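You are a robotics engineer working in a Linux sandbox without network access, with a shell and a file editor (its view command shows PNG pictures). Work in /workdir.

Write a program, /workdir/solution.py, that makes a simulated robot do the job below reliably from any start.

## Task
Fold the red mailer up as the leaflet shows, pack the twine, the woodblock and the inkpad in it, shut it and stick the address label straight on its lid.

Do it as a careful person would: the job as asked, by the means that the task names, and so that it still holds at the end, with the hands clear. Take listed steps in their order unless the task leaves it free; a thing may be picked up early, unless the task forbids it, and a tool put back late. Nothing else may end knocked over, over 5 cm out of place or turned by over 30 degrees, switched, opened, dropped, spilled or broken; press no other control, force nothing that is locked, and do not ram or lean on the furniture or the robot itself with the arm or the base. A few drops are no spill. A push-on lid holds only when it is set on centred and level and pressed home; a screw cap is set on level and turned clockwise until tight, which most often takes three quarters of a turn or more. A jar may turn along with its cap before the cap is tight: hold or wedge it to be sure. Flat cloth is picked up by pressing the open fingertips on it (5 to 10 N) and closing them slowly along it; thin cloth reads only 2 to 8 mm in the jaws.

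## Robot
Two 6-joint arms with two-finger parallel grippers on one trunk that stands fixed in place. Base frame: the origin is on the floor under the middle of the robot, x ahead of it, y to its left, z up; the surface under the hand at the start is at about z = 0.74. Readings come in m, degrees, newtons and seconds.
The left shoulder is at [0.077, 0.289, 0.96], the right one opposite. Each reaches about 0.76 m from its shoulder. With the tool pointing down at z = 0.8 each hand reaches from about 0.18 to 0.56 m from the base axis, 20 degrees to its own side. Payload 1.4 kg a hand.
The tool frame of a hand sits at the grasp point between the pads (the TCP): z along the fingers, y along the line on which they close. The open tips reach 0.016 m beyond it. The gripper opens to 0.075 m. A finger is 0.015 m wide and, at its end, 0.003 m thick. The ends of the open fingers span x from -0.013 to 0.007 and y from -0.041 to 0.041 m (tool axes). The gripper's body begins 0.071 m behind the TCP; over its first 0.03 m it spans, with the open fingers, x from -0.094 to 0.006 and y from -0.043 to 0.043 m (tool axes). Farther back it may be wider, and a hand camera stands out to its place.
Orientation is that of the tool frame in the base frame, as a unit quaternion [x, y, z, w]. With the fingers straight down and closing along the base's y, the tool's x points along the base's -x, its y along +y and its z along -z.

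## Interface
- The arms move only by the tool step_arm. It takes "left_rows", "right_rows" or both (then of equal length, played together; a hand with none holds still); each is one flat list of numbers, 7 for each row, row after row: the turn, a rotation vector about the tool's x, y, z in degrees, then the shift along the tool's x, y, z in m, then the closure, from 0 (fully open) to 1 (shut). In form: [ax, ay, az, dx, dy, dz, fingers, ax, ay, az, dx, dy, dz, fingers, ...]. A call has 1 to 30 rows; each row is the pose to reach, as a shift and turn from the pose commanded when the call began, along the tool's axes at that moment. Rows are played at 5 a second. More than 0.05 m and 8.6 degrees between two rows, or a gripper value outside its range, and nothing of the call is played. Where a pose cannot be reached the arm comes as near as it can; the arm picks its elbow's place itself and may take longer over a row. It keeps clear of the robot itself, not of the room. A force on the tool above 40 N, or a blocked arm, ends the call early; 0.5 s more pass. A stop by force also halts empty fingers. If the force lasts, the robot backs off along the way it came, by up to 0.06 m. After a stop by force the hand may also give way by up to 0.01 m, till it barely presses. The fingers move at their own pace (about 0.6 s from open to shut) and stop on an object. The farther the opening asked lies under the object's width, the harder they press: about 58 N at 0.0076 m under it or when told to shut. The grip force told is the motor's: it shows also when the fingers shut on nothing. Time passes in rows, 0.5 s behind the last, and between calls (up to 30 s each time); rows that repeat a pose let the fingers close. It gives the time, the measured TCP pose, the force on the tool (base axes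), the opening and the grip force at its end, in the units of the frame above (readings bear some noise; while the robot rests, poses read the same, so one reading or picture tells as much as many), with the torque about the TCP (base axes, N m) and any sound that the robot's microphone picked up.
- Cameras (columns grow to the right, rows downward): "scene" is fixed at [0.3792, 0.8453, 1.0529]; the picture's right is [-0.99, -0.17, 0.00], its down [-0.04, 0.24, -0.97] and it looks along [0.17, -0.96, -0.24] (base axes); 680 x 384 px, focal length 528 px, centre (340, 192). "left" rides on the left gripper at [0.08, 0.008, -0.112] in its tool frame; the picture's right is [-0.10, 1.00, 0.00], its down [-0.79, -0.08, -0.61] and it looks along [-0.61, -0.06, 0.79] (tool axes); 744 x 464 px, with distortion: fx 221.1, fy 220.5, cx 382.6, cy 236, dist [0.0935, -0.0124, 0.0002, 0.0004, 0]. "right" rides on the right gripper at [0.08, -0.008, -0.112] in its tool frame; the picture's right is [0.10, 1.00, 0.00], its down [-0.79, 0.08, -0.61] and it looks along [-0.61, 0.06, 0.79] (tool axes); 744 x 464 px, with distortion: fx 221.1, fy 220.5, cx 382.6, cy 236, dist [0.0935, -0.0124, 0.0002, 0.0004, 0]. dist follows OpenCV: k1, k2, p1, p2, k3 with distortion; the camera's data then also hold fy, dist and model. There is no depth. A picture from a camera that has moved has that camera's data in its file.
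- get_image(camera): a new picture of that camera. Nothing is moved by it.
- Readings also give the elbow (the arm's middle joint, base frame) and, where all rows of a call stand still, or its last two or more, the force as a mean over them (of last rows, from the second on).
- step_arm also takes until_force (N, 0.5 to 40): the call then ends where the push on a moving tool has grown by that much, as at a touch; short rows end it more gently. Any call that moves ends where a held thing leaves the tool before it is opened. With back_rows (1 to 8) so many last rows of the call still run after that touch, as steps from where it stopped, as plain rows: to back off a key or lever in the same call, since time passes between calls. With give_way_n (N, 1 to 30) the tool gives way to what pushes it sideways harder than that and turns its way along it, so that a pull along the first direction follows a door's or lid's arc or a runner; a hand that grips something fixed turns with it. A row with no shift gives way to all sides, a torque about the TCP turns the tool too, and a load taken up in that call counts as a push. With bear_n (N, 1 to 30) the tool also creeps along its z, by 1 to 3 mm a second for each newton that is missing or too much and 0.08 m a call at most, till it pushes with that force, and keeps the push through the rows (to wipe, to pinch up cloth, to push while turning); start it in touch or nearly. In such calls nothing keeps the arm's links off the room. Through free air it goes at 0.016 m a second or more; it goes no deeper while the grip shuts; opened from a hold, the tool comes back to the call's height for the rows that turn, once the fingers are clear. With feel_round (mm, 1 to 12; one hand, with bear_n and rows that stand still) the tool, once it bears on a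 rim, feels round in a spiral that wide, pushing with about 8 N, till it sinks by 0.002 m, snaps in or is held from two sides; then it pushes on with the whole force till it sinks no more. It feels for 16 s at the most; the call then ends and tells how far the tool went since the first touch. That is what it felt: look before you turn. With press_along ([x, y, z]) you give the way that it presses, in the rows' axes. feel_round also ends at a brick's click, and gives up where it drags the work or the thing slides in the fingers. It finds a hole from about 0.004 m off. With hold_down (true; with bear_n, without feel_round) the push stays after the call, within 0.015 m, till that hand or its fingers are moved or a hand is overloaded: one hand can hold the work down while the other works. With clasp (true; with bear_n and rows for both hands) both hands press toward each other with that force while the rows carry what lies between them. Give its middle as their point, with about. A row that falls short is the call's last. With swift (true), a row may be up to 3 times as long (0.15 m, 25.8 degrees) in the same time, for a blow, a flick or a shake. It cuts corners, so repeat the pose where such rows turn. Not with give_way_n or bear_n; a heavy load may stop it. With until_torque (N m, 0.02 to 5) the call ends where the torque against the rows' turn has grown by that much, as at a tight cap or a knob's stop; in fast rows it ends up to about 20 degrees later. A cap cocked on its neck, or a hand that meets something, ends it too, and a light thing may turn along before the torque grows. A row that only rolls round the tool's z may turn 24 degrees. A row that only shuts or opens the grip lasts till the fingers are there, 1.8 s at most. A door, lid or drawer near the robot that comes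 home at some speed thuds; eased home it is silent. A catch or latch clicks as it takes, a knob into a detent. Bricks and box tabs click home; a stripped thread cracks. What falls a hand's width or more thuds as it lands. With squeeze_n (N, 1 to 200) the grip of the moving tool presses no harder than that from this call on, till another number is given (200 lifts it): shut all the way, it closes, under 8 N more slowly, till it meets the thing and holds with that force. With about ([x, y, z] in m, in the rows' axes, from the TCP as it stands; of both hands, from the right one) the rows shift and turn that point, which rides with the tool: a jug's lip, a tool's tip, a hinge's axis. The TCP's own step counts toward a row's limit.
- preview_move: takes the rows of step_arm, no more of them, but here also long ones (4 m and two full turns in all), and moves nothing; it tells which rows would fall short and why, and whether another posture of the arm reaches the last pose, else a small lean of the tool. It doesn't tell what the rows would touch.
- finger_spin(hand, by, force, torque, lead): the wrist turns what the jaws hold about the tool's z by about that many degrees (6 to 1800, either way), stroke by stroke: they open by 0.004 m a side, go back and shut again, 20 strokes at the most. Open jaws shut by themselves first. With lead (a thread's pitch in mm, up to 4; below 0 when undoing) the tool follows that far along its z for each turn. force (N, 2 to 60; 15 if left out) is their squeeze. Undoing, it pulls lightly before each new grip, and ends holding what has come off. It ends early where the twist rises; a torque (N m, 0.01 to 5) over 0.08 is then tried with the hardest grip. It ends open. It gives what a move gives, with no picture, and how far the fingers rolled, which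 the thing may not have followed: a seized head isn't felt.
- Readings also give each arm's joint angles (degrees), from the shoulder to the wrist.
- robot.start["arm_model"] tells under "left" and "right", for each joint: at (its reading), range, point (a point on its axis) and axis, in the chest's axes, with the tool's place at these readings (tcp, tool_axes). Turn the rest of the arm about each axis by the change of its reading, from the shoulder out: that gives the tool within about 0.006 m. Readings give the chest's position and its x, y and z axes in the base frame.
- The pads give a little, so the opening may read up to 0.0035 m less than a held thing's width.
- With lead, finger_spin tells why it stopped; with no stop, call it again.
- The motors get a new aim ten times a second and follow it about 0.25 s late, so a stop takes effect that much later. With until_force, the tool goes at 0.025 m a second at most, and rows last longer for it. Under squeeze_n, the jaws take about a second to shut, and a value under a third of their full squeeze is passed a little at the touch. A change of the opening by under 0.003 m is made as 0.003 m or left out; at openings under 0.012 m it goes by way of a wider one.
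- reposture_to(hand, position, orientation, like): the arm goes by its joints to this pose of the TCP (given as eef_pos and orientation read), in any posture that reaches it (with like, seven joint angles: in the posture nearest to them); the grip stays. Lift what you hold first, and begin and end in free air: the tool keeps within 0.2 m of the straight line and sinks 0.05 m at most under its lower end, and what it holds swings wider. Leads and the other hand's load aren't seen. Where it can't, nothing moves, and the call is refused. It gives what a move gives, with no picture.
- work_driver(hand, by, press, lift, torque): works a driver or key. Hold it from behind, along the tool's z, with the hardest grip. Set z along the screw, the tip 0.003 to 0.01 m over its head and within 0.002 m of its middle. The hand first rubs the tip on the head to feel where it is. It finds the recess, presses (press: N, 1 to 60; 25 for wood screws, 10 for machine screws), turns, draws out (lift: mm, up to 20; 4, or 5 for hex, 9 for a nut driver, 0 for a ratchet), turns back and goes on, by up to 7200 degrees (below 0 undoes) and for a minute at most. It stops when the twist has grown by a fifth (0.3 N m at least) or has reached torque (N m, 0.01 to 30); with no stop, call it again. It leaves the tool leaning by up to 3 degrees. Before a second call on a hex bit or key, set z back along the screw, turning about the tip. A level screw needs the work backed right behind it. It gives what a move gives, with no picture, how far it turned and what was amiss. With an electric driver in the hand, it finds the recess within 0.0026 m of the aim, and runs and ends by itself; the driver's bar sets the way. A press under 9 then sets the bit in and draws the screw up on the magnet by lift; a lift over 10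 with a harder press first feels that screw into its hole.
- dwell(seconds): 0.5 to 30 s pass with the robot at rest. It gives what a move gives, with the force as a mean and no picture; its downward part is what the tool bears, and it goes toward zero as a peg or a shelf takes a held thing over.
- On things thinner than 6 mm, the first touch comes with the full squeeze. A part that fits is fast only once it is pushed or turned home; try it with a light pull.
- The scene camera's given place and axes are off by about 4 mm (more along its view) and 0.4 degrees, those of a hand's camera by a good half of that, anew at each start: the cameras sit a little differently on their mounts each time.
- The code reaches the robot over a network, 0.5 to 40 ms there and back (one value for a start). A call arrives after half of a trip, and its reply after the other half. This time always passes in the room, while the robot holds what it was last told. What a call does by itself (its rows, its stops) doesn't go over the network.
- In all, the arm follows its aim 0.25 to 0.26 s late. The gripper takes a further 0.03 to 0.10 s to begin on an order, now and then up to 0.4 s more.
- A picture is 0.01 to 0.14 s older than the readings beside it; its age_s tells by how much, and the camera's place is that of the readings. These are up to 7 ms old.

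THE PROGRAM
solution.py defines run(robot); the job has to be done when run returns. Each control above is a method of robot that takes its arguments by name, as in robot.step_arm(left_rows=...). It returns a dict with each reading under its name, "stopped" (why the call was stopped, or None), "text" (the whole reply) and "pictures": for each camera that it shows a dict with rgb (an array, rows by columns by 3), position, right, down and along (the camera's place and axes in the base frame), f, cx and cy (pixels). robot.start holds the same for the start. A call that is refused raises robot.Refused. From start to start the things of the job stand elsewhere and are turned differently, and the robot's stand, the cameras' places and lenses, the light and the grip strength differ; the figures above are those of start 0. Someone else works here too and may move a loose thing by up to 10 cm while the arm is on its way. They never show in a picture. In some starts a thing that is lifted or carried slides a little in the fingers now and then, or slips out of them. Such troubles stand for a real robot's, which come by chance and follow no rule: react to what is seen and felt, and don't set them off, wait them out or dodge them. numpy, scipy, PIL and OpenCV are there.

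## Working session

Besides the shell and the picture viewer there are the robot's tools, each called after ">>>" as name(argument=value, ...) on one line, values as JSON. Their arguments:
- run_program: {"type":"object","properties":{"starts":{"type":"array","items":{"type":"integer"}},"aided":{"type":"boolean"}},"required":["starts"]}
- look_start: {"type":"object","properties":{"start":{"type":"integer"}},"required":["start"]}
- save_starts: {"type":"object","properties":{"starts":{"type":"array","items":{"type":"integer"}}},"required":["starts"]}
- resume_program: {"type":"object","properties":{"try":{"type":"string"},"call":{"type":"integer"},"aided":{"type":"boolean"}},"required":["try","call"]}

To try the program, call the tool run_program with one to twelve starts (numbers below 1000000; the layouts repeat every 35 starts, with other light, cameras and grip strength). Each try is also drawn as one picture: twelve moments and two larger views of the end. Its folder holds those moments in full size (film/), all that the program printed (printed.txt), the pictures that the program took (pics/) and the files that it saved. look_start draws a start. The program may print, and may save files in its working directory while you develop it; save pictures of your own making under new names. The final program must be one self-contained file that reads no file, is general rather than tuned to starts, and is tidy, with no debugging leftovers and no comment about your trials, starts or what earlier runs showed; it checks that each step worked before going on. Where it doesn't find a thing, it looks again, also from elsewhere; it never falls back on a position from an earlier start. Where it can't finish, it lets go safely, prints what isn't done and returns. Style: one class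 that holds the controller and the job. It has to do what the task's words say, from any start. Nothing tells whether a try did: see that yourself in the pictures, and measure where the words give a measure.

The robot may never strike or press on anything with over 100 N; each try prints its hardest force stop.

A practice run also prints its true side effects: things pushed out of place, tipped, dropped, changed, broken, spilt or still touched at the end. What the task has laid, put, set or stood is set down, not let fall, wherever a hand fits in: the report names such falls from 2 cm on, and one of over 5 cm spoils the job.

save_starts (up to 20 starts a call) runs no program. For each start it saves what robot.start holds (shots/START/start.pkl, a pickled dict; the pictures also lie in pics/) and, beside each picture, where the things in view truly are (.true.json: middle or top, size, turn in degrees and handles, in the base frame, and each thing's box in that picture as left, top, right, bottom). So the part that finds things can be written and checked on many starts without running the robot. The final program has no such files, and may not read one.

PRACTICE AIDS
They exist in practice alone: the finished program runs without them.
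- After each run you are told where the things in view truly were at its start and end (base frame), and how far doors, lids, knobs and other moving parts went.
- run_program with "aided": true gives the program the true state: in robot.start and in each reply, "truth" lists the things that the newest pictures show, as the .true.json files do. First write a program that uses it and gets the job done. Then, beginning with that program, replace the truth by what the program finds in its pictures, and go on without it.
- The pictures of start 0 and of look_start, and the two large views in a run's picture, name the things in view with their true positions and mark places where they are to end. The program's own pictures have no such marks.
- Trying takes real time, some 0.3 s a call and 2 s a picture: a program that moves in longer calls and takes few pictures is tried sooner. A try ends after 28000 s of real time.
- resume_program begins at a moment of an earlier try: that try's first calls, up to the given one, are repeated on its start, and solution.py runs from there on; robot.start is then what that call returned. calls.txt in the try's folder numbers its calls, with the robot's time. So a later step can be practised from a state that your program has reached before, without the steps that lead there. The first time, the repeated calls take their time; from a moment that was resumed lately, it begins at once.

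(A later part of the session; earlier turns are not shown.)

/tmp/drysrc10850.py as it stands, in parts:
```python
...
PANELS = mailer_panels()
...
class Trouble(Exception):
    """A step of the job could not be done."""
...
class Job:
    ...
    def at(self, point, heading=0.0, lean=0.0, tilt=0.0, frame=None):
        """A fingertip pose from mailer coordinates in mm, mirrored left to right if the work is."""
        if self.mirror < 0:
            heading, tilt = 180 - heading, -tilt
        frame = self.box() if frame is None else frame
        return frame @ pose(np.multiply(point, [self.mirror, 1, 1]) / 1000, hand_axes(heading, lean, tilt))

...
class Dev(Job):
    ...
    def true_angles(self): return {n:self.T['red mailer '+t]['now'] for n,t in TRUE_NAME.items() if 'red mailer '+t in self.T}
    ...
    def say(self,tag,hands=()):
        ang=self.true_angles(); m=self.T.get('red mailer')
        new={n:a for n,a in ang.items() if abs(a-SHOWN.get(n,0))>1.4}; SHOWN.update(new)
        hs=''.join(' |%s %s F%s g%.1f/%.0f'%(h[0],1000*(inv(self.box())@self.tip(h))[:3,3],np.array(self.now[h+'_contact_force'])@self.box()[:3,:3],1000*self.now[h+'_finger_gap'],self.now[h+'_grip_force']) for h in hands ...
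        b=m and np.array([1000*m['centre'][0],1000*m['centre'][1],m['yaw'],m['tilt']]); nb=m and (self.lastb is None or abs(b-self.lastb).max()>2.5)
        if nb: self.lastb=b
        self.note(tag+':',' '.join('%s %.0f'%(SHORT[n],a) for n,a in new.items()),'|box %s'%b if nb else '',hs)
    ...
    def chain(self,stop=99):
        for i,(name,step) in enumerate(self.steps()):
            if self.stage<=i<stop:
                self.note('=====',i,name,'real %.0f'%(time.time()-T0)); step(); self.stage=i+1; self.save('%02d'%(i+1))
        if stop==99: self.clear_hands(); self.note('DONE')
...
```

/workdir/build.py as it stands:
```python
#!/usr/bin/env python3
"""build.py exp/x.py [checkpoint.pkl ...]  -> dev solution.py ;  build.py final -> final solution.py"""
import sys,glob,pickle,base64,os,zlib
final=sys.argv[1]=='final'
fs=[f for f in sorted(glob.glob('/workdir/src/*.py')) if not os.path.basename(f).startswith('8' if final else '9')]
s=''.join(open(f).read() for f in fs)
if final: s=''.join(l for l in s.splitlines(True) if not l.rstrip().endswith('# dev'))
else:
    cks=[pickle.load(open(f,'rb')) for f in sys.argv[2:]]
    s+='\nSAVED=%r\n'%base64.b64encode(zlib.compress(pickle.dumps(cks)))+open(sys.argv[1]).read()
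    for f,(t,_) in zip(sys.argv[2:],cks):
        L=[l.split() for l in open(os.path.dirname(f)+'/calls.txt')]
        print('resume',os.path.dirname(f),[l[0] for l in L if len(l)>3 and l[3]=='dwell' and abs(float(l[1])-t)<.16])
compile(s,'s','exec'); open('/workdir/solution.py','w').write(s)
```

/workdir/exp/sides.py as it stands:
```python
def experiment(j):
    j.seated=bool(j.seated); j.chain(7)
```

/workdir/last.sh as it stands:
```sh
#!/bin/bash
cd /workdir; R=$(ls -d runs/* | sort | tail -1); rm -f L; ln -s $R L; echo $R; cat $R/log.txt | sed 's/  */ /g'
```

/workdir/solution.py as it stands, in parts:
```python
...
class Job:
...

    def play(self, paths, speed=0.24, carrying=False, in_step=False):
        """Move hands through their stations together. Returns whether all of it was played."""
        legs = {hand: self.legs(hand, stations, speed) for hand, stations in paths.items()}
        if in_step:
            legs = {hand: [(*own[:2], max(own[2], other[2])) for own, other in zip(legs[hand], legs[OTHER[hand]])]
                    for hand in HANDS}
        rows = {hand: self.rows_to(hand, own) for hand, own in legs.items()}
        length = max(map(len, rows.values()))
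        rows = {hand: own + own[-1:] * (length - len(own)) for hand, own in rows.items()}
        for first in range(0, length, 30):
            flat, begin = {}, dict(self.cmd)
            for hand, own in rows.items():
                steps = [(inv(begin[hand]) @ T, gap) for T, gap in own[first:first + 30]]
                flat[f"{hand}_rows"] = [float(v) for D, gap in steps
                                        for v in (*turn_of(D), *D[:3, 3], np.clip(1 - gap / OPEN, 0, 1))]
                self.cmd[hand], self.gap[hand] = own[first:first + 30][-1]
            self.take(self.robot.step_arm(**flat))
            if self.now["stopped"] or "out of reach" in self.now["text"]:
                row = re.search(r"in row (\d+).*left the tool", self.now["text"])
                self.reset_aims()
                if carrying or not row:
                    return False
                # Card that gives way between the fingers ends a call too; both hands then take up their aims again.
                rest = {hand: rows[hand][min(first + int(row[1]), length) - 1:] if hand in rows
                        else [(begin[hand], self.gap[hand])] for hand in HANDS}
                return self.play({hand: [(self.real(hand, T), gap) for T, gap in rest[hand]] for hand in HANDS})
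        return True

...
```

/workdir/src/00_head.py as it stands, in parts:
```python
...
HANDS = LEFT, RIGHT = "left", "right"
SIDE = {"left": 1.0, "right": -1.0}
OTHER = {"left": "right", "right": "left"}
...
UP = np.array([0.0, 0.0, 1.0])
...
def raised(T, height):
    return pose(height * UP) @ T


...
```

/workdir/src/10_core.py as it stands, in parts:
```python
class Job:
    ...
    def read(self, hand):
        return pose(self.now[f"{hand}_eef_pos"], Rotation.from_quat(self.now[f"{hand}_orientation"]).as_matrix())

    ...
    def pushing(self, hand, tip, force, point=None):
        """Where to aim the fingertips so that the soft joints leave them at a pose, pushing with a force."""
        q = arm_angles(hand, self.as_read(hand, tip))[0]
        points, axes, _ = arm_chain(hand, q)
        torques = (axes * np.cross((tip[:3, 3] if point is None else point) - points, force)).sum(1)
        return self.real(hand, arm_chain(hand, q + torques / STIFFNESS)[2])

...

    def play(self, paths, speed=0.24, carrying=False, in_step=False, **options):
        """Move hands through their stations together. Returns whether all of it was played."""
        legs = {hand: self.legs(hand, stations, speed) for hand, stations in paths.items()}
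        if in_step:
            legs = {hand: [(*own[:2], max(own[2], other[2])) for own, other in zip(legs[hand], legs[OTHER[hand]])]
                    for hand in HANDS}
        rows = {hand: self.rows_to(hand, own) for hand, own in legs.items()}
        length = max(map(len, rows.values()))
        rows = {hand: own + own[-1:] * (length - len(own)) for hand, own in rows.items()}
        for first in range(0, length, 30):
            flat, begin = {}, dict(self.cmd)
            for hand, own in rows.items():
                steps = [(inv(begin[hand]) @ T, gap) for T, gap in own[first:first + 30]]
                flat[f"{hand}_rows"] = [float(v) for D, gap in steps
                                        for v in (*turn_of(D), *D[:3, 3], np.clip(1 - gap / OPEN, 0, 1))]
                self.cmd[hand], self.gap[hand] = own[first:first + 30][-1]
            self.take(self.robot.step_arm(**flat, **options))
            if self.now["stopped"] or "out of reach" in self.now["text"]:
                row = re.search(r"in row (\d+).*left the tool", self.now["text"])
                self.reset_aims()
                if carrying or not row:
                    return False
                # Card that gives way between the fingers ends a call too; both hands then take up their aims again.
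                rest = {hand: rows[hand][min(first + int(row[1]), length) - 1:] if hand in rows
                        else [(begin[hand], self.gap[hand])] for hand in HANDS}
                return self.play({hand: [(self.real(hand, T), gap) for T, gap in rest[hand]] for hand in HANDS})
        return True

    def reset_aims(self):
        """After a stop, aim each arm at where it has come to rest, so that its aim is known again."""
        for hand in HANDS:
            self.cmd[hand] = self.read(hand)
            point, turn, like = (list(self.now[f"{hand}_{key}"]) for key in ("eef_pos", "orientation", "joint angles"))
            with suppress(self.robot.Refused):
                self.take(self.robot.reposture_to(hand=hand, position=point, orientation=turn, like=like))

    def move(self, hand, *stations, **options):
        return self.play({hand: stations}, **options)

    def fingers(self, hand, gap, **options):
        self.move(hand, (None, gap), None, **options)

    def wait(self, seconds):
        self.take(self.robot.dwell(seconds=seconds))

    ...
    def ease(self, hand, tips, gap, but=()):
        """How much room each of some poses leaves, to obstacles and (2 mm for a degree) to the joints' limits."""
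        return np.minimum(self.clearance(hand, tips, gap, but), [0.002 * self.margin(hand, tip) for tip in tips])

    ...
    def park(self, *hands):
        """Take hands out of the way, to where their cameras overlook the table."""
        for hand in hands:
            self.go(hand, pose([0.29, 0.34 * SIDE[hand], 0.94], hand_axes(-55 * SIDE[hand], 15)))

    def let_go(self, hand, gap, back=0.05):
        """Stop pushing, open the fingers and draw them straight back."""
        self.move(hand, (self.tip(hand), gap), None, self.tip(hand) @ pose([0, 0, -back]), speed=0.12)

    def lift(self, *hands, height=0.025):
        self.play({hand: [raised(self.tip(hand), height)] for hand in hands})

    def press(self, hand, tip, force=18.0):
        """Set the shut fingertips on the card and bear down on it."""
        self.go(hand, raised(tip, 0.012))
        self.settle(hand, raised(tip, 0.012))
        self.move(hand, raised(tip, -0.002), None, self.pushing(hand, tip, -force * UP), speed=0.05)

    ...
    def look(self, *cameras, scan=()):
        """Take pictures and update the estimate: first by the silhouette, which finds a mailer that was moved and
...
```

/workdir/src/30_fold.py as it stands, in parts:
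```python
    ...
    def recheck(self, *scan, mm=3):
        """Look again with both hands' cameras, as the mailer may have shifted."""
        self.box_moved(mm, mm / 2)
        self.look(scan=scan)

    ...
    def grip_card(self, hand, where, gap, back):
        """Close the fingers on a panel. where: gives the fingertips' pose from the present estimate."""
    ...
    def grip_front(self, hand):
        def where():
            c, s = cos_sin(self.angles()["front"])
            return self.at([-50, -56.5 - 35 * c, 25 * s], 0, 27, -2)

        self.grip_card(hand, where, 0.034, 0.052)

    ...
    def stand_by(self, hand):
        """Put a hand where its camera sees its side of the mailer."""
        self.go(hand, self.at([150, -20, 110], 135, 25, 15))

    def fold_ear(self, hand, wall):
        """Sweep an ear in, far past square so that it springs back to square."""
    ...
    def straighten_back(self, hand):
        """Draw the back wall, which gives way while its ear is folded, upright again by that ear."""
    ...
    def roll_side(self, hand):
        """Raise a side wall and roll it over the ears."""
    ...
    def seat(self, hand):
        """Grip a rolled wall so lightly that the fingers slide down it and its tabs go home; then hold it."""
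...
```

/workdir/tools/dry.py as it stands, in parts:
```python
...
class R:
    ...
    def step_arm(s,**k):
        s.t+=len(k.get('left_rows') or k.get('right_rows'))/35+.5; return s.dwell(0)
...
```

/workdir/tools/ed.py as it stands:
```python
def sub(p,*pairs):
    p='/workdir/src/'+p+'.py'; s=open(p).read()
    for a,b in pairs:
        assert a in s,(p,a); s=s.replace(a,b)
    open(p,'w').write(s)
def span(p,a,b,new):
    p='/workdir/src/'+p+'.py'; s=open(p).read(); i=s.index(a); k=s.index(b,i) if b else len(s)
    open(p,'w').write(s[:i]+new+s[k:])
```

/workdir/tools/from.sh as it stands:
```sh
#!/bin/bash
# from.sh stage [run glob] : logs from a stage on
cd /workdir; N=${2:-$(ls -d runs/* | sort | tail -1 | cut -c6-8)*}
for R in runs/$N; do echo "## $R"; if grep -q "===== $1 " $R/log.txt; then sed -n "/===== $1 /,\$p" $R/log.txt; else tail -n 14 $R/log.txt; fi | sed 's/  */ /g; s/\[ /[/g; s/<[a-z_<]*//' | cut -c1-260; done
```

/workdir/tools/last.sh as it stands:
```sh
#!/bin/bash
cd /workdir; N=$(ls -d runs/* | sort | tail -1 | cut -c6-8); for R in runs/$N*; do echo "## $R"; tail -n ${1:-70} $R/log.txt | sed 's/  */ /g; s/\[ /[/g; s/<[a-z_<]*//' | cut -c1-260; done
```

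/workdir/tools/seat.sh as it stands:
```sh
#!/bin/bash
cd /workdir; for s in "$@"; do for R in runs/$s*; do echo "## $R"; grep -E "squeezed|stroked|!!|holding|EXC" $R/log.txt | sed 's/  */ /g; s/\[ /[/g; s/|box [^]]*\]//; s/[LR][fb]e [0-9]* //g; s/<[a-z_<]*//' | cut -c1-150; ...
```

```bash
cd /workdir && sed -n '/def grip_front/,/def fold_ear/p' src/30_fold.py | head -40; sed -n '/def slide/,$p' src/27_site.py; grep -n "def " src/30_fold.py src/27_site.py | cut -c1-90
```

```text
    def grip_front(self, hand):
        def where():
            c, s = cos_sin(self.angles()["front"])
            return self.at([-50, -56.5 - 35 * c, 25 * s], 0, 27, -2)

        self.grip_card(hand, where, 0.034, 0.052)

    def shift(self, hand, site, held):
        """Slide the mailer to a site by a panel that a hand holds at a given pose."""
        if not self.lies_at(self.sites[site]):
            first, last = self.box(), placed(self.sites[site], TABLE + CARD / 2)
            self.move(hand, *[blend(first, last, t) @ inv(first) @ held for t in np.linspace(0, 1, 9)], None, speed=0.1)
            self.box_moved(6, 4, self.sites[site])

    def stand_by(self, hand):
        """Put a hand where its camera sees its side of the mailer."""
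        self.go(hand, self.at([150, -20, 110], 135, 25, 15))

    def fold_ear(self, hand, wall):
    def slide(self, path, spots):
        """Bear on two spots of the mailer and slide it along as many of some poses as both hands can follow."""
        path = [self.box(), *path]

        def bearing(hand, point):
            out = (point - arm_base(hand))[:2]
            lean = np.interp(norm(out), (0.25, 0.34, 0.49, 0.6), (-3, 9, 11, 36))
            return pose(point, rot(np.cross([*unit(out), 0], UP), lean) @ hand_axes(-15 * SIDE[hand], 0, -8 * SIDE[hand]))

        tracks = {hand: [] for hand in HANDS}
        for hand in HANDS:
            for spot in spots:
                track = []
                for box in path[:8]:
                    tip = bearing(hand, apply(box, np.divide(spot, 1000)))
                    balls, out = arm_balls(hand, tip, 0), (tip[:3, 3] - arm_base(hand))[:2]
                    digs_in = track and norm(out) > 0.515 and unit(out) @ unit((tip - track[-1][0])[:2, 3] + 1e-6) > 0.3
                    if (digs_in or map_value(self.map["edge"], tip[:3, 3]) < 0.025 or self.margin(hand, tip) < 10
                            or min(gaps.min() for gaps in self.room_gaps(balls).values()) < 0.015):
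                        break
                    track.append((tip, balls))
                tracks[hand].append(track)
        best = 0, None
        for left in tracks[LEFT]:
            for right in tracks[RIGHT]:
                pairs = []
                for (a, own), (b, other) in zip(left, right):
                    if a[1, 3] - b[1, 3] < 0.08 or ball_gap(own, other).min() < 0.035:
                        break
                    pairs.append((a, b))
                if len(pairs) > 1:
                    a, b = (tip[:3, 3] for tip in pairs[0])
                    merit = (len(pairs) - 1) * min(norm(a - b), 0.26) - 0.1 * abs(a[0] + b[0] - 0.8)
                    best = max(best, (merit + 1, pairs), key=lambda entry: entry[0])
        if best[1] is None:
            raise Trouble("the hands cannot both reach the mailer")
        strokes = {}
        for hand, tips in zip(HANDS, zip(*best[1])):
            if ball_gap(arm_balls(hand, tips[0], 0), arm_balls(OTHER[hand], self.tip(OTHER[hand]), 0)).min() < 0.04:
                self.park(OTHER[hand])
            self.go(hand, raised(tips[0], 0.015))
            strokes[hand] = [raised(tips[0], -0.002), self.pushing(hand, tips[0], -9 * UP), None]
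            strokes[hand] += [self.pushing(hand, b, 5 * unit(b[:3, 3] - a[:3, 3] + 1e-6) - 9 * UP)
                              for a, b in zip(tips, tips[1:])]
        self.play(strokes, speed=0.08, in_step=True)
        self.say('slid', hands=HANDS)  # dev
        self.lift(*HANDS, height=0.06)
        self.box_moved(10, 4, place_of(path[len(best[1]) - 1]))
        self.look_anew()

    def look_anew(self):
        """Look with all cameras; a blank that is still flat is sought all over the table."""
        if not self.seated:
            share, place = find_blank([self.view(camera) for camera in (*HANDS, "scene")])
            self.box_moved(8, 4, place if share > 0.5 else None)
        self.look(*HANDS, "scene")

    def lies_at(self, place, slack=1.0):
        miss = place_of(self.box()) - place
        return np.hypot(*miss[:2]) < 0.012 * slack and abs(wrap(miss[2])) < 4 * slack

    def lay_ready(self):
        """Choose where to fold, clear the goods out of the way and slide the blank there."""
        self.sites = {name: self.choose_site(*site) for name, site in SITES.items()}
        boxes = [placed(place) for place in self.sites.values()]
        boxes = [blend(a, b, t) for a, b in zip(boxes, boxes[1:-1]) for t in np.linspace(0, 1, 7)]
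        flaps = [norm((np.abs(apply(inv(box), MAP)[..., :2]) - [0.212, 0.06]).clip(0), axis=-1) for box in boxes]
        balls = np.concatenate([self.site_balls(self.sites[name], site[1]) for name, site in SITES.items()]).reshape(-1, 4)
        low = [norm(MAP[..., :2] - (x, y), axis=-1) - r for x, y, z, r in balls if z - r < TABLE + 0.026]
        room = np.min([blank_gap(box, MAP) for box in self.plan_slide(self.sites["walls"])] + flaps + low, axis=0)
        for name in sorted(GOODS, key=lambda name: map_value(room, self.things[name])):
            if map_value(room, self.things[name]) < 0.036:
                self.set_aside(name, np.minimum(room, blank_gap(self.box(), MAP)))
        self.park(LEFT)
        self.look_anew()
        for attempt in range(14):
            if self.lies_at(self.sites["walls"], max(1, attempt / 7)):
                return
            self.slide(self.plan_slide(self.sites["walls"]), BLANK_SPOTS)
        raise Trouble("the blank would not slide into place")
src/30_fold.py:4:    def pry(self, hand, edge, side, lean, span):
src/30_fold.py:12:        def station(finger, spot, gap, roll, push=0.0, bear=0.0):
src/30_fold.py:33:    def behind(self, wall, x, angle, radius, tilt, off=3):
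src/30_fold.py:38:    def recheck(self, *scan, mm=3):
src/30_fold.py:43:    def hold_down(self, hand, *station):
src/30_fold.py:50:    def slip_under(self, hand, x, edge, tilt, height):
src/30_fold.py:61:    def wall_stroke(self, wall, angles):
src/30_fold.py:68:    def push_wall(self, hand, wall):
src/30_fold.py:79:    def raise_front(self):
src/30_fold.py:110:    def lift_lid(self):
src/30_fold.py:129:    def raise_back(self):
src/30_fold.py:150:    def square_walls(self):
src/30_fold.py:177:    def grip_card(self, hand, where, gap, back):
src/30_fold.py:190:    def grip_front(self, hand):
src/30_fold.py:191:        def where():
src/30_fold.py:197:    def shift(self, hand, site, held):
src/30_fold.py:204:    def stand_by(self, hand):
src/30_fold.py:208:    def fold_ear(self, hand, wall):
src/30_fold.py:228:    def straighten_back(self, hand):
src/30_fold.py:230:        def on_ear(angle, ear):
src/30_fold.py:241:    def roll_side(self, hand):
src/30_fold.py:245:        def station(x, z, gap, tilt, y=0.0, lean=30.0):
src/30_fold.py:249:        def behind(centre, radius, angle):
src/30_fold.py:272:    def seat(self, hand):
src/30_fold.py:283:    def fold_side(self, hand, hold):
src/30_fold.py:302:    def fold_right(self):
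src/30_fold.py:307:    def fold_left(self):
src/27_site.py:4:    def card_room(self, box, outline, shifts=np.zeros((1, 3))):
src/27_site.py:10:    def site_balls(self, place, poses):
src/27_site.py:14:    def choose_site(self, usual, poses, outline, supports):
src/27_site.py:36:    def plan_slide(self, goal):
src/27_site.py:60:    def slide(self, path, spots):
src/27_site.py:64:        def bearing(hand, point):
src/27_site.py:110:    def look_anew(self):
src/27_site.py:117:    def lies_at(self, place, slack=1.0):
src/27_site.py:121:    def lay_ready(self):
```

```bash
cd /workdir && sed -n '38,49p;177,189p' src/30_fold.py
```

```text
    def recheck(self, *scan, mm=3):
        """Look again with both hands' cameras, as the mailer may have shifted."""
        self.box_moved(mm, mm / 2)
        self.look(scan=scan)

    def hold_down(self, hand, *station):
        """Bear on the card hard enough for the other hand to work on it."""
        self.go(hand, raised(self.at(*station), 0.03))
        self.recheck()
        self.press(hand, self.at(*station), 22)
        self.recheck(mm=1.5)

    def grip_card(self, hand, where, gap, back):
        """Close the fingers on a panel. where: gives the fingertips' pose from the present estimate."""
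        for _ in range(3):
            self.go(hand, where() @ pose([0, 0, -back]), gap)
            self.recheck()
            self.move(hand, where() @ pose([0, 0, -0.8 * back]), where(), speed=0.1)
            self.fingers(hand, 0)
            self.say('grip', hands=[hand])  # dev
            if self.now[f"{hand}_finger_gap"] > 0.001:
                return
            self.let_go(hand, gap, back)
        raise Trouble(f"the {hand} hand could not get hold of the mailer")
```

```bash
cd /workdir && python3 - <<'E'
import sys; sys.path.insert(0,'tools')
from ed import *
sub('10_core',
('def play(self, paths, speed=0.24, carrying=False, in_step=False, **options):','def play(self, paths, speed=0.24, carrying=False, in_step=False):'),
('self.robot.step_arm(**flat, **options))','self.robot.step_arm(**flat))'))
sub('30_fold',('''    def shift(self, hand, site, held):''','''    def grip_side(self, hand):
        self.grip_card(hand, lambda: self.at([85, 0, 22], 90, 30), 0.03, 0.06)

    def shift(self, hand, site, held):'''))
span('30_fold','    def seat(self, hand):',None,'''    def seat(self, hand):
        """Squeeze a rolled wall flat, and bear on its top until its two tabs click home."""
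        for x, y in ((83, 0), (81, 12), (85, -12), (83, 0)):
            self.move(hand, (self.at([85, 0, 20], 90, 30), 0), None, None, speed=0.04)
            self.say('squeezed', hands=[hand])  # dev
            self.let_go(hand, 0.016, 0.06)
            self.say('holding no', hands=[hand])  # dev
            tips = [self.at([x, y, 61], heading, lean) for heading in (135, 150, 45) for lean in (10, 0, 20, 30)]
            self.press(hand, tips[np.argmax(self.ease(hand, tips, 0, PANELS).clip(None, 0.02))], 24)
            self.wait(0.5)
            self.say('stroked', hands=[hand])  # dev
            self.lift(hand)
            if self.clicks >= (4 if self.seated else 2):
                self.seated = True
                return
            self.grip_side(hand)
        raise Trouble(f"the tabs of the {hand} wall would not click home")

    def fold_side(self, hand, hold):
        """Fold the ears of one side and roll its wall over them. hold: the other hand's station, mirrored likewise."""
        holder, self.mirror = OTHER[hand], -SIDE[hand]
        self.park(hand)
        self.shift(holder, hand, raised(self.at(*hold), 0.002))
        self.move(holder, self.pushing(holder, self.at(*hold), -9 * UP), None)
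        self.stand_by(hand)
        self.recheck(mm=6)
        for wall in ("back", "front"):
            self.fold_ear(hand, wall)
        if not self.seated:
            self.straighten_back(hand)
        self.roll_side(hand)
        self.seat(hand)

    def fold_right(self):
        self.park(RIGHT)
        self.grip_front(LEFT)
        self.fold_side(RIGHT, ([-50, -56.5, 23], 0, 27))

    def fold_left(self):
        self.grip_side(RIGHT)
        self.let_go(LEFT, 0.03)
        self.fold_side(LEFT, ([-85, 0, 22], 90, 30))
        self.mirror = 1
        self.park(LEFT)
        self.shift(RIGHT, "lid", self.at([85, 0, 24], 90, 30))
        self.let_go(RIGHT, 0.025, 0.07)
        self.look(*HANDS, "scene")
''')
E
cat > exp/all.py <<'E'
def experiment(j):
    j.seated=bool(j.seated); j.chain()
E
python3 build.py exp/all.py runs/073_start21/ck_05.pkl runs/073_start8/ck_05.pkl runs/073_start4/ck_12.pkl runs/073_start19/ck_08.pkl
```

```text
resume runs/073_start21 ['211']
resume runs/073_start8 ['196']
resume runs/073_start4 ['456']
resume runs/073_start19 ['315']
```

>>> resume_program(try="runs/073_start8", call=196, aided=true)

```text
start 8: the program ran to its end; ended at 848 s after 337 calls; force stops 0; side effects: none; picture: runs/078_start8/film.png
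truly, at the start (base frame, m): red mailer middle [0.47, -0.074, 0.741], turned -114.0 degrees; twine middle [0.405, 0.149, 0.749], turned -34.0 degrees; red mailer inside top [0.474, -0.075, 0.743], turned -114.0 degrees; woodblock middle [0.574, 0.284, 0.749], turned -128.0 degrees; inkpad middle [0.771, 0.209, 0.749], turned 106.0 degrees; address label middle [0.645, -0.359, 0.815], turned -66.0 degrees; red mailer right front ear middle [0.349, -0.14, 0.741], turned to -0.0 degrees (shut 90.0, open 0.0); red mailer right outer wall middle [0.422, -0.181, 0.741], turned to -0.0 degrees (shut 90.0, open 0.0); red mailer right wall top middle [0.409, -0.211, 0.741], turned to 0.0 degrees (shut 90.0, open 0.0); red mailer front wall middle [0.392, -0.039, 0.741], turned to 0.0 degrees (shut 90.0, open 0.0); red mailer right inner wall middle [0.396, -0.24, 0.741], turned to 0.0 degrees (shut 90.0, open 0.0); red mailer left front ear middle [0.438, 0.061, 0.741], turned to -0.0 degrees (shut 90.0, open 0.0); red mailer right back ear middle [0.503, -0.208, 0.741], turned to 0.0 degrees (shut 90.0, open 0.0); red mailer left outer wall middle [0.518, 0.034, 0.741], turned to -0.0 degrees (shut 90.0, open 0.0); red mailer left wall top middle [0.531, 0.063, 0.741], turned to 0.0 degrees (shut 90.0, open 0.0); red mailer back wall middle [0.548, -0.108, 0.741], turned to -0.0 degrees (shut 90.0, open 0.0)
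truly, at the end (base frame, m): address label middle [0.488, -0.03, 0.799], turned -89.0 degrees; red mailer right wall top middle [0.49, -0.094, 0.8], turned to 80.7 degrees (shut 90.0, open 0.0); red mailer left wall top middle [0.487, 0.076, 0.8], turned to 90.0 degrees (shut 90.0, open 0.0); red mailer right outer wall middle [0.49, -0.097, 0.771], turned to 89.6 degrees (shut 90.0, open 0.0); red mailer left inner wall middle [0.487, 0.073, 0.771], turned to 89.3 degrees (shut 90.0, open 0.0); red mailer front wall middle [0.432, -0.01, 0.77], turned to 89.4 degrees (shut 90.0, open 0.0); red mailer lid middle [0.489, -0.009, 0.797], turned to 91.5 degrees (shut 90.0, open 0.0); folded red t-shirt middle [0.545, -0.645, 0.771], turned -89.0 degrees; label feeder middle [0.685, -0.342, 0.777], turned -66.0 degrees; folded red t-shirt middle [0.555, -0.641, 0.75], turned -91.0 degrees
truly, parts that move: red mailer right front ear turns from 90 (shut) to 0 (open) degrees: -0 at the start, -19.5 to 162.7 on the way, 89.5 at the end; red mailer right outer wall turns from 90 (shut) to 0 (open) degrees: -0 at the start, -0 to 90.4 on the way, 89.6 at the end; red mailer right wall top turns from 90 (shut) to 0 (open) degrees: 0 at the start, 0 to 99.4 on the way, 80.7 at the end; red mailer front wall turns from 90 (shut) to 0 (open) degrees: 0 at the start, 0 to 92.2 on the way, 89.4 at the end; red mailer right inner wall turns from 90 (shut) to 0 (open) degrees: 0 at the start, 0 to 110.4 on the way, 98.5 at the end; red mailer left front ear turns from 90 (shut) to 0 (open) degrees: -0 at the start, -19.6 to 166 on the way, 89.5 at the end; red mailer right back ear turns from 90 (shut) to 0 (open) degrees: 0 at the start, -24.5 to 164.3 on the way, 89.5 at the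 end; red mailer left outer wall turns from 90 (shut) to 0 (open) degrees: -0 at the start, -0.7 to 90.5 on the way, 89.5 at the end
```

```bash
cd /workdir && bash tools/seat.sh 078; bash tools/from.sh 9
```

```text
## runs/078_start8
[369] squeezed: Rtop 70 Rinner 110 |r [84 5 25] F[-0 1 9] g8.4/51
[370] holding no: |r [84 -24 76] F[-1 2 -1] g15.6/0
[376] stroked: Rinner 108 |r [84 -2 56] F[-1 2 21] g0.0/34
[384] squeezed: |r [85 -2 22] F[-0 1 4] g8.4/51
[386] holding no: |r [85 -32 73] F[-0 4 -2] g16.5/0
[392] stroked: Rinner 108 |r [82 10 56] F[-1 -0 23] g0.0/35
[400] squeezed: |r [86 1 21] F[1 -1 3] g8.4/51
[402] holding no: Rinner 104 |r [84 -30 73] F[-0 2 -1] g15.6/0
 !![406] heard: click, click press
[407] stroked: Rtop 81 Rinner 98 |r [85 -14 56] F[1 -0 21] g0.0/39
[479] squeezed: Ltop 70 Linner 110 |l [-84 6 25] F[-2 -1 5] g8.7/47
[480] holding no: |l [-84 -25 76] F[2 4 -2] g15.6/0
[486] stroked: |l [-84 -2 56] F[1 2 22] g0.0/39
[495] squeezed: |l [-86 -0 20] F[-0 0 3] g8.4/51
[496] holding no: Ltop 75 Linner 104 |l [-84 -30 72] F[2 2 -3] g16.5/0
 !![502] heard: click, click press
[503] stroked: Ltop 92 Linner 89 |l [-81 9 55] F[1 1 21] g0.0/35
 !![814] the right forearm leant on something, up to 6 N park
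## runs/078_start8
[579] ===== 9 pack the inkpad real 425
[584] seen inkpad 0.96 [765 206] err [-6 -3] -4 z749 tilt0
[584] pack inkpad ease -0.030 0 52
[587] seen inkpad 0.96 [765 208] err [-6 -1] -2 z749 tilt0
[587] aside inkpad [535 235] room 0.116 ease -0.033 0 52 -30
[587] drag inkpad 0 0.033
[593] seen inkpad 0.54 [762 212] err [-9 3] 41 z749 tilt0
[596] drag grip: |l [-260 268 3] F[-0 7 2] g44.7/51
[596] tip [7 -3 4] [80 -23 -56] [28 96 0]
[603] seen inkpad 0.94 [691 209] err [-6 -1] -3 z749 tilt0
[603] aside inkpad [535 230] room 0.111 ease 0.046 0 45 -60
[606] seen inkpad 0.85 [687 207] err [-10 -3] -3 z749 tilt0
[610] gripped: |l [-249 186 2] F[-0 3 -0] g33.3/51
[611] lifted: |l [-247 186 37] F[-0 9 -3] g33.3/51
[619] down: |l [-239 33 2] F[0 0 1] g33.3/51
[625] seen inkpad 0.87 [539 230] err [-3 1] 1 z749 tilt0
[625] pack inkpad ease 0.055 0 20
[632] seen inkpad 0.88 [537 227] err [-5 -2] 2 z749 tilt0
[636] gripped: |l [-237 34 2] F[-0 -0 -1] g33.3/51
[636] lifted: |l [-236 35 35] F[-1 1 -1] g33.3/51
[645] down: |l [23 -23 4] F[-3 -5 3] g33.3/51
[653] seen inkpad 0.78 [436 -21] err [-4 -2] 1 z752 tilt0
[653] pack inkpad ease 0.001 270 14
[655] ===== 10 fold the wings real 505
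[668] grip: lid -10 tuck 2 |box [477 0 -100 0] |r [54 80 127] F[-0 1 2] g2.1/52
[677] look#152 fold_wing err [-3 -1 1] Lwing -10/0
[681] folded: lid 6 Ltop 90 Lwing 145 |box [466 -2 -100 0] |l [-58 43 126] F[-2 -5 0] g32.1/1 |r [53 38 126] F[2 2 4] g2.1/51
[683] pinch: Lwing 172 |box [471 -5 -101 0] |l [-56 45 126] F[-3 1 0] g4.2/52
[687] look#154 fold_wing err [-5 -3 -0] Rwing -0/1
[691] folded: Rwing 137 |box [475 -9 -96 0] |l [-59 45 126] F[-2 -2 1] g3.9/51 |r [57 42 128] F[2 -4 -0] g32.1/0
[694] pinch: lid 5 Rwing 172 |r [56 45 127] F[2 -2 1] g4.8/51
[702] look#156 fold_wings err [-4 -3 -0] Rwing 105/102
[705] lowered: lid 52 Rwing 102 |box [480 -12 -94 1] |l [-57 -2 96] F[-1 -0 5] g3.9/51
[709] look#158 fold_wings err [-6 -1 -0] Louter 81/90
[711] ===== 11 shut the lid real 586
[711] grip [-60 -2 68] [-1 2 2]
[717] over: lid 55 tuck 116 |box [492 -11 -88 0] |l [-61 0 93] F[-1 6 4] g3.9/51 |r [0 -28 89] F[-0 -5 0] g0.0/39
[719] tuck: tuck 106 |l [-61 2 93] F[-1 0 3] g3.9/51 |r [-0 -35 87] F[4 -5 3] g0.0/39
[720] lower: lid 64 |l [-62 -2 84] F[1 -2 7] g3.9/51 |r [-0 -38 72] F[0 -2 2] g0.0/40
[721] lower: lid 69 tuck 103 |l [-62 -4 77] F[1 -0 6] g3.9/51 |r [-1 -41 61] F[0 0 1] g0.0/39
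[722] lower: lid 74 tuck 101 |l [-62 -6 71] F[-1 -2 5] g3.9/51 |r [-2 -43 53] F[-1 -1 2] g0.0/40
[723] off: back 91 
[732] wall: |l [-61 -14 72] F[0 -1 5] g3.9/51 |r [86 -12 57] F[1 2 17] g0.0/40
[734] out: lid 72 Lwing 103 |l [-115 -36 80] F[0 2 -3] g12.0/0 |r [85 -13 57] F[2 0 17] g0.0/39
[735] look#162 tuck_in err [-4 -2 0] Lfe 81/90 Lwing 172/103
[744] pressed: lid 91 tuck 88 |r [21 -36 56] F[0 2 3] g0.0/39
[746] look#164 tuck_in err [-5 -2 -0] lid 90/91 Lfe 79/90
[748] ===== 12 stick the label on real 636
[757] seen label 0.85 [641 -358] err [-4 1] 0 z815 tilt0
[757] label plan (np.float64(0.02), (180, -30, 45), np.float64(0.0), np.float64(-88.0))
[766] seen label 0.78 [643 -358] err [-2 1] 0 z815 tilt0
[770] pinched: |r [364 120 85] F[-0 2 -2] g0.3/52
[770] pinch [2 -25 12] 45
[774] peeled: |r [369 100 178] F[0 5 -2] g0.3/51
[785] laid: |r [21 -27 67] F[1 1 1] g0.3/51
[785] dabs -0.038
[797] pinned: |l [17 15 58] F[-2 -6 8] g0.0/39 |r [20 -24 66] F[0 -0 0] g0.3/51
 !![814] the right forearm leant on something, up to 6 N park
[814] dabs 0.059
[833] dabbed: |box [489 -9 -89 0] 
[836] seen label 0.95 [484 -32] err [-4 -2] -180 z799 tilt2
[838] REACH left [54 62 23 89 104 -95] -2.7134452630903745 let_go
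[848] DONE
[848] END real 751: front 89 lid 92 tuck 88 Lbe 90 Louter 90 Ltop 90 Linner 89 Lwing 103 Router 90 Rtop 81 Rinner 98 Rwing 102 
 rel twi [19 24 12] 115 t0 woo [-29 -3 12] -90 t0 ink [21 -31 12] 89 t0 add [21 -1 59] 0 t2
```

```bash
cd /workdir && awk '$2>364 && $2<378' runs/078_start8/calls.txt | cut -c1-80; awk '$2>476 && $2<483' runs/078_start8/calls.txt | cut -c1-80; grep -n "^TIP" src/*.py; grep -n "def hand_axes" -A6 src/0*.py; cat > exp/top.py <<'E'
def experiment(j):
    hand=RIGHT; j.mirror=1
    j.cmd={h:j.read(h) for h in HANDS}; j.gap[RIGHT]=0.016; j.gap[LEFT]=0
    j.reset_aims(); j.say('start',hands=HANDS)
    for h,l in((135,10),(135,25),(45,0)):
      for x in(90,87,84,81,78):
        tip=j.at([x,0,61],h,l)
        j.press(hand,tip,10); a=j.true_angles(); j.say('h%d l%d x%d top %.1f inner %.1f'%(h,l,x,a.get('right top',0),a.get('right inner',0)),hands=[hand])
        j.lift(hand,height=.012)
E
python3 build.py exp/top.py runs/078_start8/ck_06.pkl
```

```text
236 364.5 s step_arm
237 365.8 s step_arm
238 366.9 s step_arm
239 367.6 s step_arm
240 368.9 s step_arm
241 370.4 s step_arm
242 373.4 s step_arm
243 375.2 s step_arm
244 376.2 s dwell
245 376.9 s step_arm
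303 476.1 s step_arm
304 477.3 s step_arm
305 478.7 s step_arm
306 480.2 s step_arm
src/00_head.py:19:TIP = np.array([0.0, 0.0, 0.0155])
src/00_head.py:137:def hand_axes(heading, lean=0.0, tilt=0.0):
src/00_head.py-138-    """Tool orientation. The gripper's bulge faces the heading; lean swings the fingertips toward the heading,
src/00_head.py-139-    tilt swings them to its left."""
src/00_head.py-140-    return rot("z", heading) @ rot("x", tilt) @ rot("y", -lean) @ DOWN
src/00_head.py-141-
src/00_head.py-142-
src/00_head.py-143-def hand_balls(gap):
resume runs/078_start8 ['268']
```

>>> resume_program(try="runs/078_start8", call=241, aided=true)

```text
start 8: the program ran to its end; ended at 422 s after 51 calls; force stops 0; side effects: kit box front is still touched; picture: runs/079_start8/film.png
truly, at the start (base frame, m): red mailer middle [0.47, -0.074, 0.741], turned -114.0 degrees; twine middle [0.405, 0.149, 0.749], turned -34.0 degrees; red mailer inside top [0.474, -0.075, 0.743], turned -114.0 degrees; woodblock middle [0.574, 0.284, 0.749], turned -128.0 degrees; inkpad middle [0.771, 0.209, 0.749], turned 106.0 degrees; address label middle [0.645, -0.359, 0.815], turned -66.0 degrees; red mailer right front ear middle [0.349, -0.14, 0.741], turned to -0.0 degrees (shut 90.0, open 0.0); red mailer right outer wall middle [0.422, -0.181, 0.741], turned to -0.0 degrees (shut 90.0, open 0.0); red mailer right wall top middle [0.409, -0.211, 0.741], turned to 0.0 degrees (shut 90.0, open 0.0); red mailer front wall middle [0.392, -0.039, 0.741], turned to 0.0 degrees (shut 90.0, open 0.0); red mailer right inner wall middle [0.396, -0.24, 0.741], turned to 0.0 degrees (shut 90.0, open 0.0); red mailer left front ear middle [0.438, 0.061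, 0.741], turned to -0.0 degrees (shut 90.0, open 0.0); red mailer right back ear middle [0.503, -0.208, 0.741], turned to 0.0 degrees (shut 90.0, open 0.0); red mailer left outer wall middle [0.518, 0.034, 0.741], turned to -0.0 degrees (shut 90.0, open 0.0); red mailer left wall top middle [0.531, 0.063, 0.741], turned to 0.0 degrees (shut 90.0, open 0.0); red mailer back wall middle [0.548, -0.108, 0.741], turned to -0.0 degrees (shut 90.0, open 0.0)
truly, at the end (base frame, m): red mailer middle [0.447, 0.001, 0.741], turned -79.0 degrees; red mailer inside top [0.451, 0.002, 0.743], turned -79.0 degrees; inkpad middle [0.771, 0.209, 0.749], turned 106.0 degrees; address label middle [0.645, -0.359, 0.815], turned -66.0 degrees; red mailer right wall top middle [0.463, -0.083, 0.801], turned to 70.0 degrees (shut 90.0, open 0.0); red mailer left front ear middle [0.364, 0.096, 0.769], turned to -19.5 degrees (shut 90.0, open 0.0); red mailer right inner wall middle [0.462, -0.078, 0.773], turned to 106.2 degrees (shut 90.0, open 0.0); red mailer right outer wall middle [0.463, -0.086, 0.771], turned to 89.6 degrees (shut 90.0, open 0.0); red mailer front wall middle [0.392, -0.009, 0.77], turned to 89.8 degrees (shut 90.0, open 0.0); red mailer right back ear middle [0.495, -0.077, 0.77], turned to 89.5 degrees (shut 90.0, open 0.0); red mailer right front ear middle [0.432, -0.088, 0.769], turned to 89.5 degrees (shut 90.0, open 0.0); red mailer right lid wing middle [0.54, -0.081, 0.852], turned to -0.1 degrees (shut 90.0, open 0.0); red mailer left outer wall middle [0.426, 0.117, 0.742], turned to 0.8 degrees (shut 90.0, open 0.0); red mailer lid middle [0.522, 0.015, 0.852], turned to -16.5 degrees (shut 90.0, open 0.0); red mailer back wall middle [0.504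, 0.012, 0.771], turned to 87.9 degrees (shut 90.0, open 0.0); red mailer left wall top middle [0.42, 0.148, 0.742], turned to 0.3 degrees (shut 90.0, open 0.0)
truly, parts that move: red mailer right front ear turns from 90 (shut) to 0 (open) degrees: -0 at the start, -19.5 to 162.7 on the way, 89.5 at the end; red mailer right outer wall turns from 90 (shut) to 0 (open) degrees: -0 at the start, -0 to 90.4 on the way, 89.6 at the end; red mailer right wall top turns from 90 (shut) to 0 (open) degrees: 0 at the start, 0 to 70 on the way, 70 at the end; red mailer front wall turns from 90 (shut) to 0 (open) degrees: 0 at the start, 0 to 92.2 on the way, 89.8 at the end; red mailer right inner wall turns from 90 (shut) to 0 (open) degrees: 0 at the start, 0 to 110.4 on the way, 106.2 at the end; red mailer left front ear turns from 90 (shut) to 0 (open) degrees: -0 at the start, -19.6 to -0 on the way, -19.5 at the end; red mailer right back ear turns from 90 (shut) to 0 (open) degrees: 0 at the start, -24.5 to 164.3 on the way, 89.5 at the end; red mailer left outer wall turns from 90 (shut) to 0 (open) degrees: -0 at the start, -0.7 to 7.1 on the way, 0.8 at the end
```

```bash
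cd /workdir && bash tools/last.sh 30
```

```text
## runs/079_start8
[372] start: front 90 back 88 Lfe -20 Lbe -24 Rfe 90 Rbe 90 Router 90 Rinner 109 |l [-51 -57 25] F[-0 -1 3] g2.1/51 |r [83 -26 76] F[1 -1 -0] g15.6/0
[376] h135 l10 x90 top 0.0 inner 108.8: lid -16 |r [91 -2 57] F[-1 5 5] g0.0/35
[379] h135 l10 x87 top 0.0 inner 108.6: |r [88 -1 58] F[1 5 6] g0.0/34
[382] h135 l10 x84 top 0.0 inner 108.3: |r [84 -0 59] F[2 -3 5] g0.0/35
[384] h135 l10 x81 top 0.0 inner 108.1: |r [80 -1 59] F[3 -2 7] g0.0/35
[387] h135 l10 x78 top 0.0 inner 107.9: |r [78 -0 59] F[2 -3 10] g0.0/34
[392] h135 l25 x90 top 0.0 inner 107.9: |r [94 -6 55] F[0 1 2] g0.0/35
[395] h135 l25 x87 top 0.0 inner 107.7: |r [91 -5 55] F[0 2 5] g0.0/34
[398] h135 l25 x84 top 0.0 inner 107.6: Rinner 108 |r [88 -2 57] F[0 3 7] g0.0/35
[400] h135 l25 x81 top 0.0 inner 107.4: |r [84 -0 58] F[1 -4 9] g0.0/35
[404] h135 l25 x78 top 0.0 inner 106.8: |r [79 -1 60] F[-0 -3 10] g0.0/35
[409] h45 l0 x90 top 0.0 inner 106.5: |r [89 0 58] F[-1 5 9] g0.0/35
[412] h45 l0 x87 top 0.0 inner 106.4: |r [87 -0 59] F[-1 4 9] g0.0/34
[415] h45 l0 x84 top 0.0 inner 106.2: |r [85 -1 59] F[-1 4 11] g0.0/34
[418] h45 l0 x81 top 0.0 inner 106.0: Rinner 106 |r [82 0 58] F[1 -4 9] g0.0/35
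[421] h45 l0 x78 top 0.0 inner 106.0: |r [79 0 59] F[0 0 10] g0.0/35
[421] END real 87: front 90 back 88 lid -16 Lfe -20 Lbe -24 Rfe 90 Rbe 90 Router 90 Rtop 70 Rinner 106 
 rel twi [-303 -10 9] 165 t0 woo [-254 179 9] -49 t0 ink [-142 358 9] -175 t0 add [391 126 75] 13 t0
```

```bash
cd /workdir && python3 - <<'E'
import sys; sys.path.insert(0,'tools')
from ed import *
span('30_fold','    def seat(self, hand):','    def fold_side(','''    def seat(self, hand):
        """Squeeze a rolled wall flat, stroke its tabs into their slots with a light grip, and press it home."""
        for x, gap in ((81.5, 0.008), (80, 0.0084), (83, 0.0077), (81, 0.0087), (82, 0.008)):
            self.move(hand, (self.at([85, 0, 19], 90, 30), 0), None, None, speed=0.04)
            self.fingers(hand, gap)
            self.say('squeezed', hands=[hand])  # dev
            self.move(hand, self.at([85, 0, 6], 90, 30), None, speed=0.04)
            self.say('stroked', hands=[hand])  # dev
            self.let_go(hand, 0.016, 0.06)
            tips = [self.at([x, 0, 61], heading, lean) for heading in (150, 135, 45) for lean in (5, 15, 25)]
            self.press(hand, tips[np.argmax(self.ease(hand, tips, 0, PANELS).clip(None, 0.02))], 24)
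            self.wait(0.5)
            self.say('holding', hands=[hand])  # dev
            self.lift(hand)
            if self.clicks >= (4 if self.seated else 2):
                self.seated = True
                return
            self.grip_side(hand)
        raise Trouble(f"the tabs of the {hand} wall would not click home")

''')
E
python3 build.py exp/sides.py runs/073_start21/ck_05.pkl runs/073_start8/ck_05.pkl runs/073_start17/ck_05.pkl; awk '$2>795 && $2<816' runs/078_start8/calls.txt | cut -c1-150; ls runs/078_start8/film
```

```text
resume runs/073_start21 ['211']
resume runs/073_start8 ['196']
resume runs/073_start17 ['206']
505 795.4 s step_arm
506 796.9 s step_arm
507 800.2 s step_arm
508 801.0 s step_arm
509 801.0 s get_image
510 801.1 s get_image
511 813.7 s step_arm
00_275s.png
01_311s.png
02_346s.png
03_386s.png
04_432s.png
05_483s.png
06_541s.png
07_601s.png
08_667s.png
09_744s.png
10_827s.png
11_848s.png
```

>>> resume_program(try="runs/073_start21", call=211, aided=true)

```text
start 21: the program ran to its end; ended at 475 s after 115 calls; force stops 0; side effects: kit box front is still touched; kit box right front ear is still touched; picture: runs/080_start21/film.png
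truly, at the start (base frame, m): red mailer middle [0.371, -0.085, 0.741], turned 70.0 degrees; twine middle [0.549, 0.146, 0.749], turned -103.0 degrees; red mailer inside top [0.368, -0.083, 0.743], turned 70.0 degrees; woodblock middle [0.333, 0.173, 0.749], turned 78.0 degrees; inkpad middle [0.579, 0.226, 0.749], turned 177.0 degrees; address label middle [0.515, -0.388, 0.815], turned -55.0 degrees; red mailer left outer wall middle [0.33, -0.195, 0.741], turned to -0.0 degrees (shut 90.0, open 0.0); red mailer left wall top middle [0.319, -0.225, 0.741], turned to 0.0 degrees (shut 90.0, open 0.0); red mailer left front ear middle [0.412, -0.217, 0.741], turned to -0.0 degrees (shut 90.0, open 0.0); red mailer left inner wall middle [0.308, -0.255, 0.741], turned to 0.0 degrees (shut 90.0, open 0.0); red mailer left back ear middle [0.254, -0.158, 0.741], turned to 0.0 degrees (shut 90.0, open 0.0); red mailer front wall middle [0.451, -0.115, 0.741], turned to 0.0 degrees (shut 90.0, open 0.0); red mailer back wall middle [0.291, -0.055, 0.741], turned to -0.0 degrees (shut 90.0, open 0.0); red mailer left lid wing middle [0.177, -0.117, 0.741], turned to 0.0 degrees (shut 90.0, open 0.0); red mailer right outer wall middle [0.412, 0.025, 0.741], turned to -0.0 degrees (shut 90.0, open 0.0); red mailer right front ear middle [0.489, -0.011, 0.741], turned to -0.0 degrees (shut 90.0, open 0.0)
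truly, at the end (base frame, m): red mailer middle [0.444, 0.048, 0.742], turned -81.0 degrees; twine middle [0.516, 0.284, 0.749], turned 157.0 degrees; red mailer inside top [0.448, 0.048, 0.743], turned -81.0 degrees; woodblock middle [0.329, 0.31, 0.749], turned 122.0 degrees; inkpad middle [0.579, 0.226, 0.749], turned 177.0 degrees; red mailer right front ear middle [0.425, -0.041, 0.771], turned to 90.5 degrees (shut 90.0, open 0.0); red mailer right outer wall middle [0.463, -0.066, 0.752], turned to 19.9 degrees (shut 90.0, open 0.0); red mailer right back ear middle [0.497, -0.031, 0.775], turned to 87.4 degrees (shut 90.0, open 0.0); red mailer left front ear middle [0.364, 0.145, 0.769], turned to -13.8 degrees (shut 90.0, open 0.0); red mailer right inner wall middle [0.467, -0.086, 0.794], turned to 56.8 degrees (shut 90.0, open 0.0); red mailer front wall middle [0.387, 0.038, 0.77], turned to 86.8 degrees (shut 90.0, open 0.0); red mailer right wall top middle [0.468, -0.095, 0.765], turned to 35.6 degrees (shut 90.0, open 0.0); red mailer left outer wall middle [0.425, 0.164, 0.742], turned to 1.0 degrees (shut 90.0, open 0.0); red mailer back wall middle [0.507, 0.058, 0.77], turned to 75.4 degrees (shut 90.0, open 0.0); red mailer left wall top middle [0.42, 0.196, 0.742], turned to 1.1 degrees (shut 90.0, open 0.0); red mailer right lid wing middle [0.557, -0.033, 0.848], turned to -0.1 degrees (shut 90.0, open 0.0)
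truly, parts that move: red mailer left outer wall turns from 90 (shut) to 0 (open) degrees: -0 at the start, -0 to 7 on the way, 1 at the end; red mailer left wall top turns from 90 (shut) to 0 (open) degrees: 0 at the start, 0 to 1.1 on the way, 1.1 at the end; red mailer left front ear turns from 90 (shut) to 0 (open) degrees: -0 at the start, -13.9 to -0 on the way, -13.8 at the end; red mailer left inner wall turns from 90 (shut) to 0 (open) degrees: 0 at the start, 0 to 0.2 on the way, 0.2 at the end; red mailer left back ear turns from 90 (shut) to 0 (open) degrees: 0 at the start, -11.6 to 0 on the way, -11.1 at the end; red mailer front wall turns from 90 (shut) to 0 (open) degrees: 0 at the start, 0 to 91.7 on the way, 86.8 at the end; red mailer back wall turns from 90 (shut) to 0 (open) degrees: -0 at the start, -0 to 92.1 on the way, 75.4 at the end; red mailer left lid wing turns from 90 (shut) to 0 (open) degrees: 0 at the start, 0 to 0.1 on the way, 0.1 at the end
```

```bash
cd /workdir && bash tools/seat.sh 080
```

```text
## runs/080_start21
[382] squeezed: Rtop 68 Rinner 112 |r [82 4 24] F[0 -0 0] g8.4/58
[383] stroked: |r [84 4 20] F[1 -7 26] g8.3/58
[391] holding: back 82 Router 46 Rtop 47 Rinner 72 |r [84 -4 55] F[0 -0 25] g0.0/44
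[400] squeezed: Router 9 Rtop 60 Rinner 96 |r [83 -2 20] F[-1 -1 2] g8.0/0
[401] stroked: Rinner 101 |r [81 2 9] F[-1 1 3] g7.9/0
[409] holding: back 78 Router 29 Rtop 42 Rinner 63  |r [87 -16 43] F[1 -2 1] g0.0/44
[418] squeezed: |r [85 0 23] F[0 -0 2] g7.8/0
[420] stroked: |r [85 1 7] F[-0 -1 1] g7.8/0
[427] holding: |r [91 -15 43] F[0 -2 3] g0.0/45
[437] squeezed: |r [85 -0 23] F[0 -1 -1] g7.8/0
[438] stroked: |r [85 0 6] F[0 0 2] g7.8/0
[448] holding: front 87  |r [70 -16 51] F[-5 -3 16] g1.6/58
[457] squeezed: |r [85 0 20] F[-0 -0 1] g8.3/0
[458] stroked: Louter 1  |r [83 1 7] F[-0 -0 3] g8.1/0
[466] holding: Rinner 57 |r [81 -9 39] F[-1 1 1] g0.0/43
[475] EXC Trouble('the tabs of the right wall would not click home') ['fold_right: self.fold_side(RIGHT, ([-50, -56.5, 23], 0, 27))', 'fold_side: self
```

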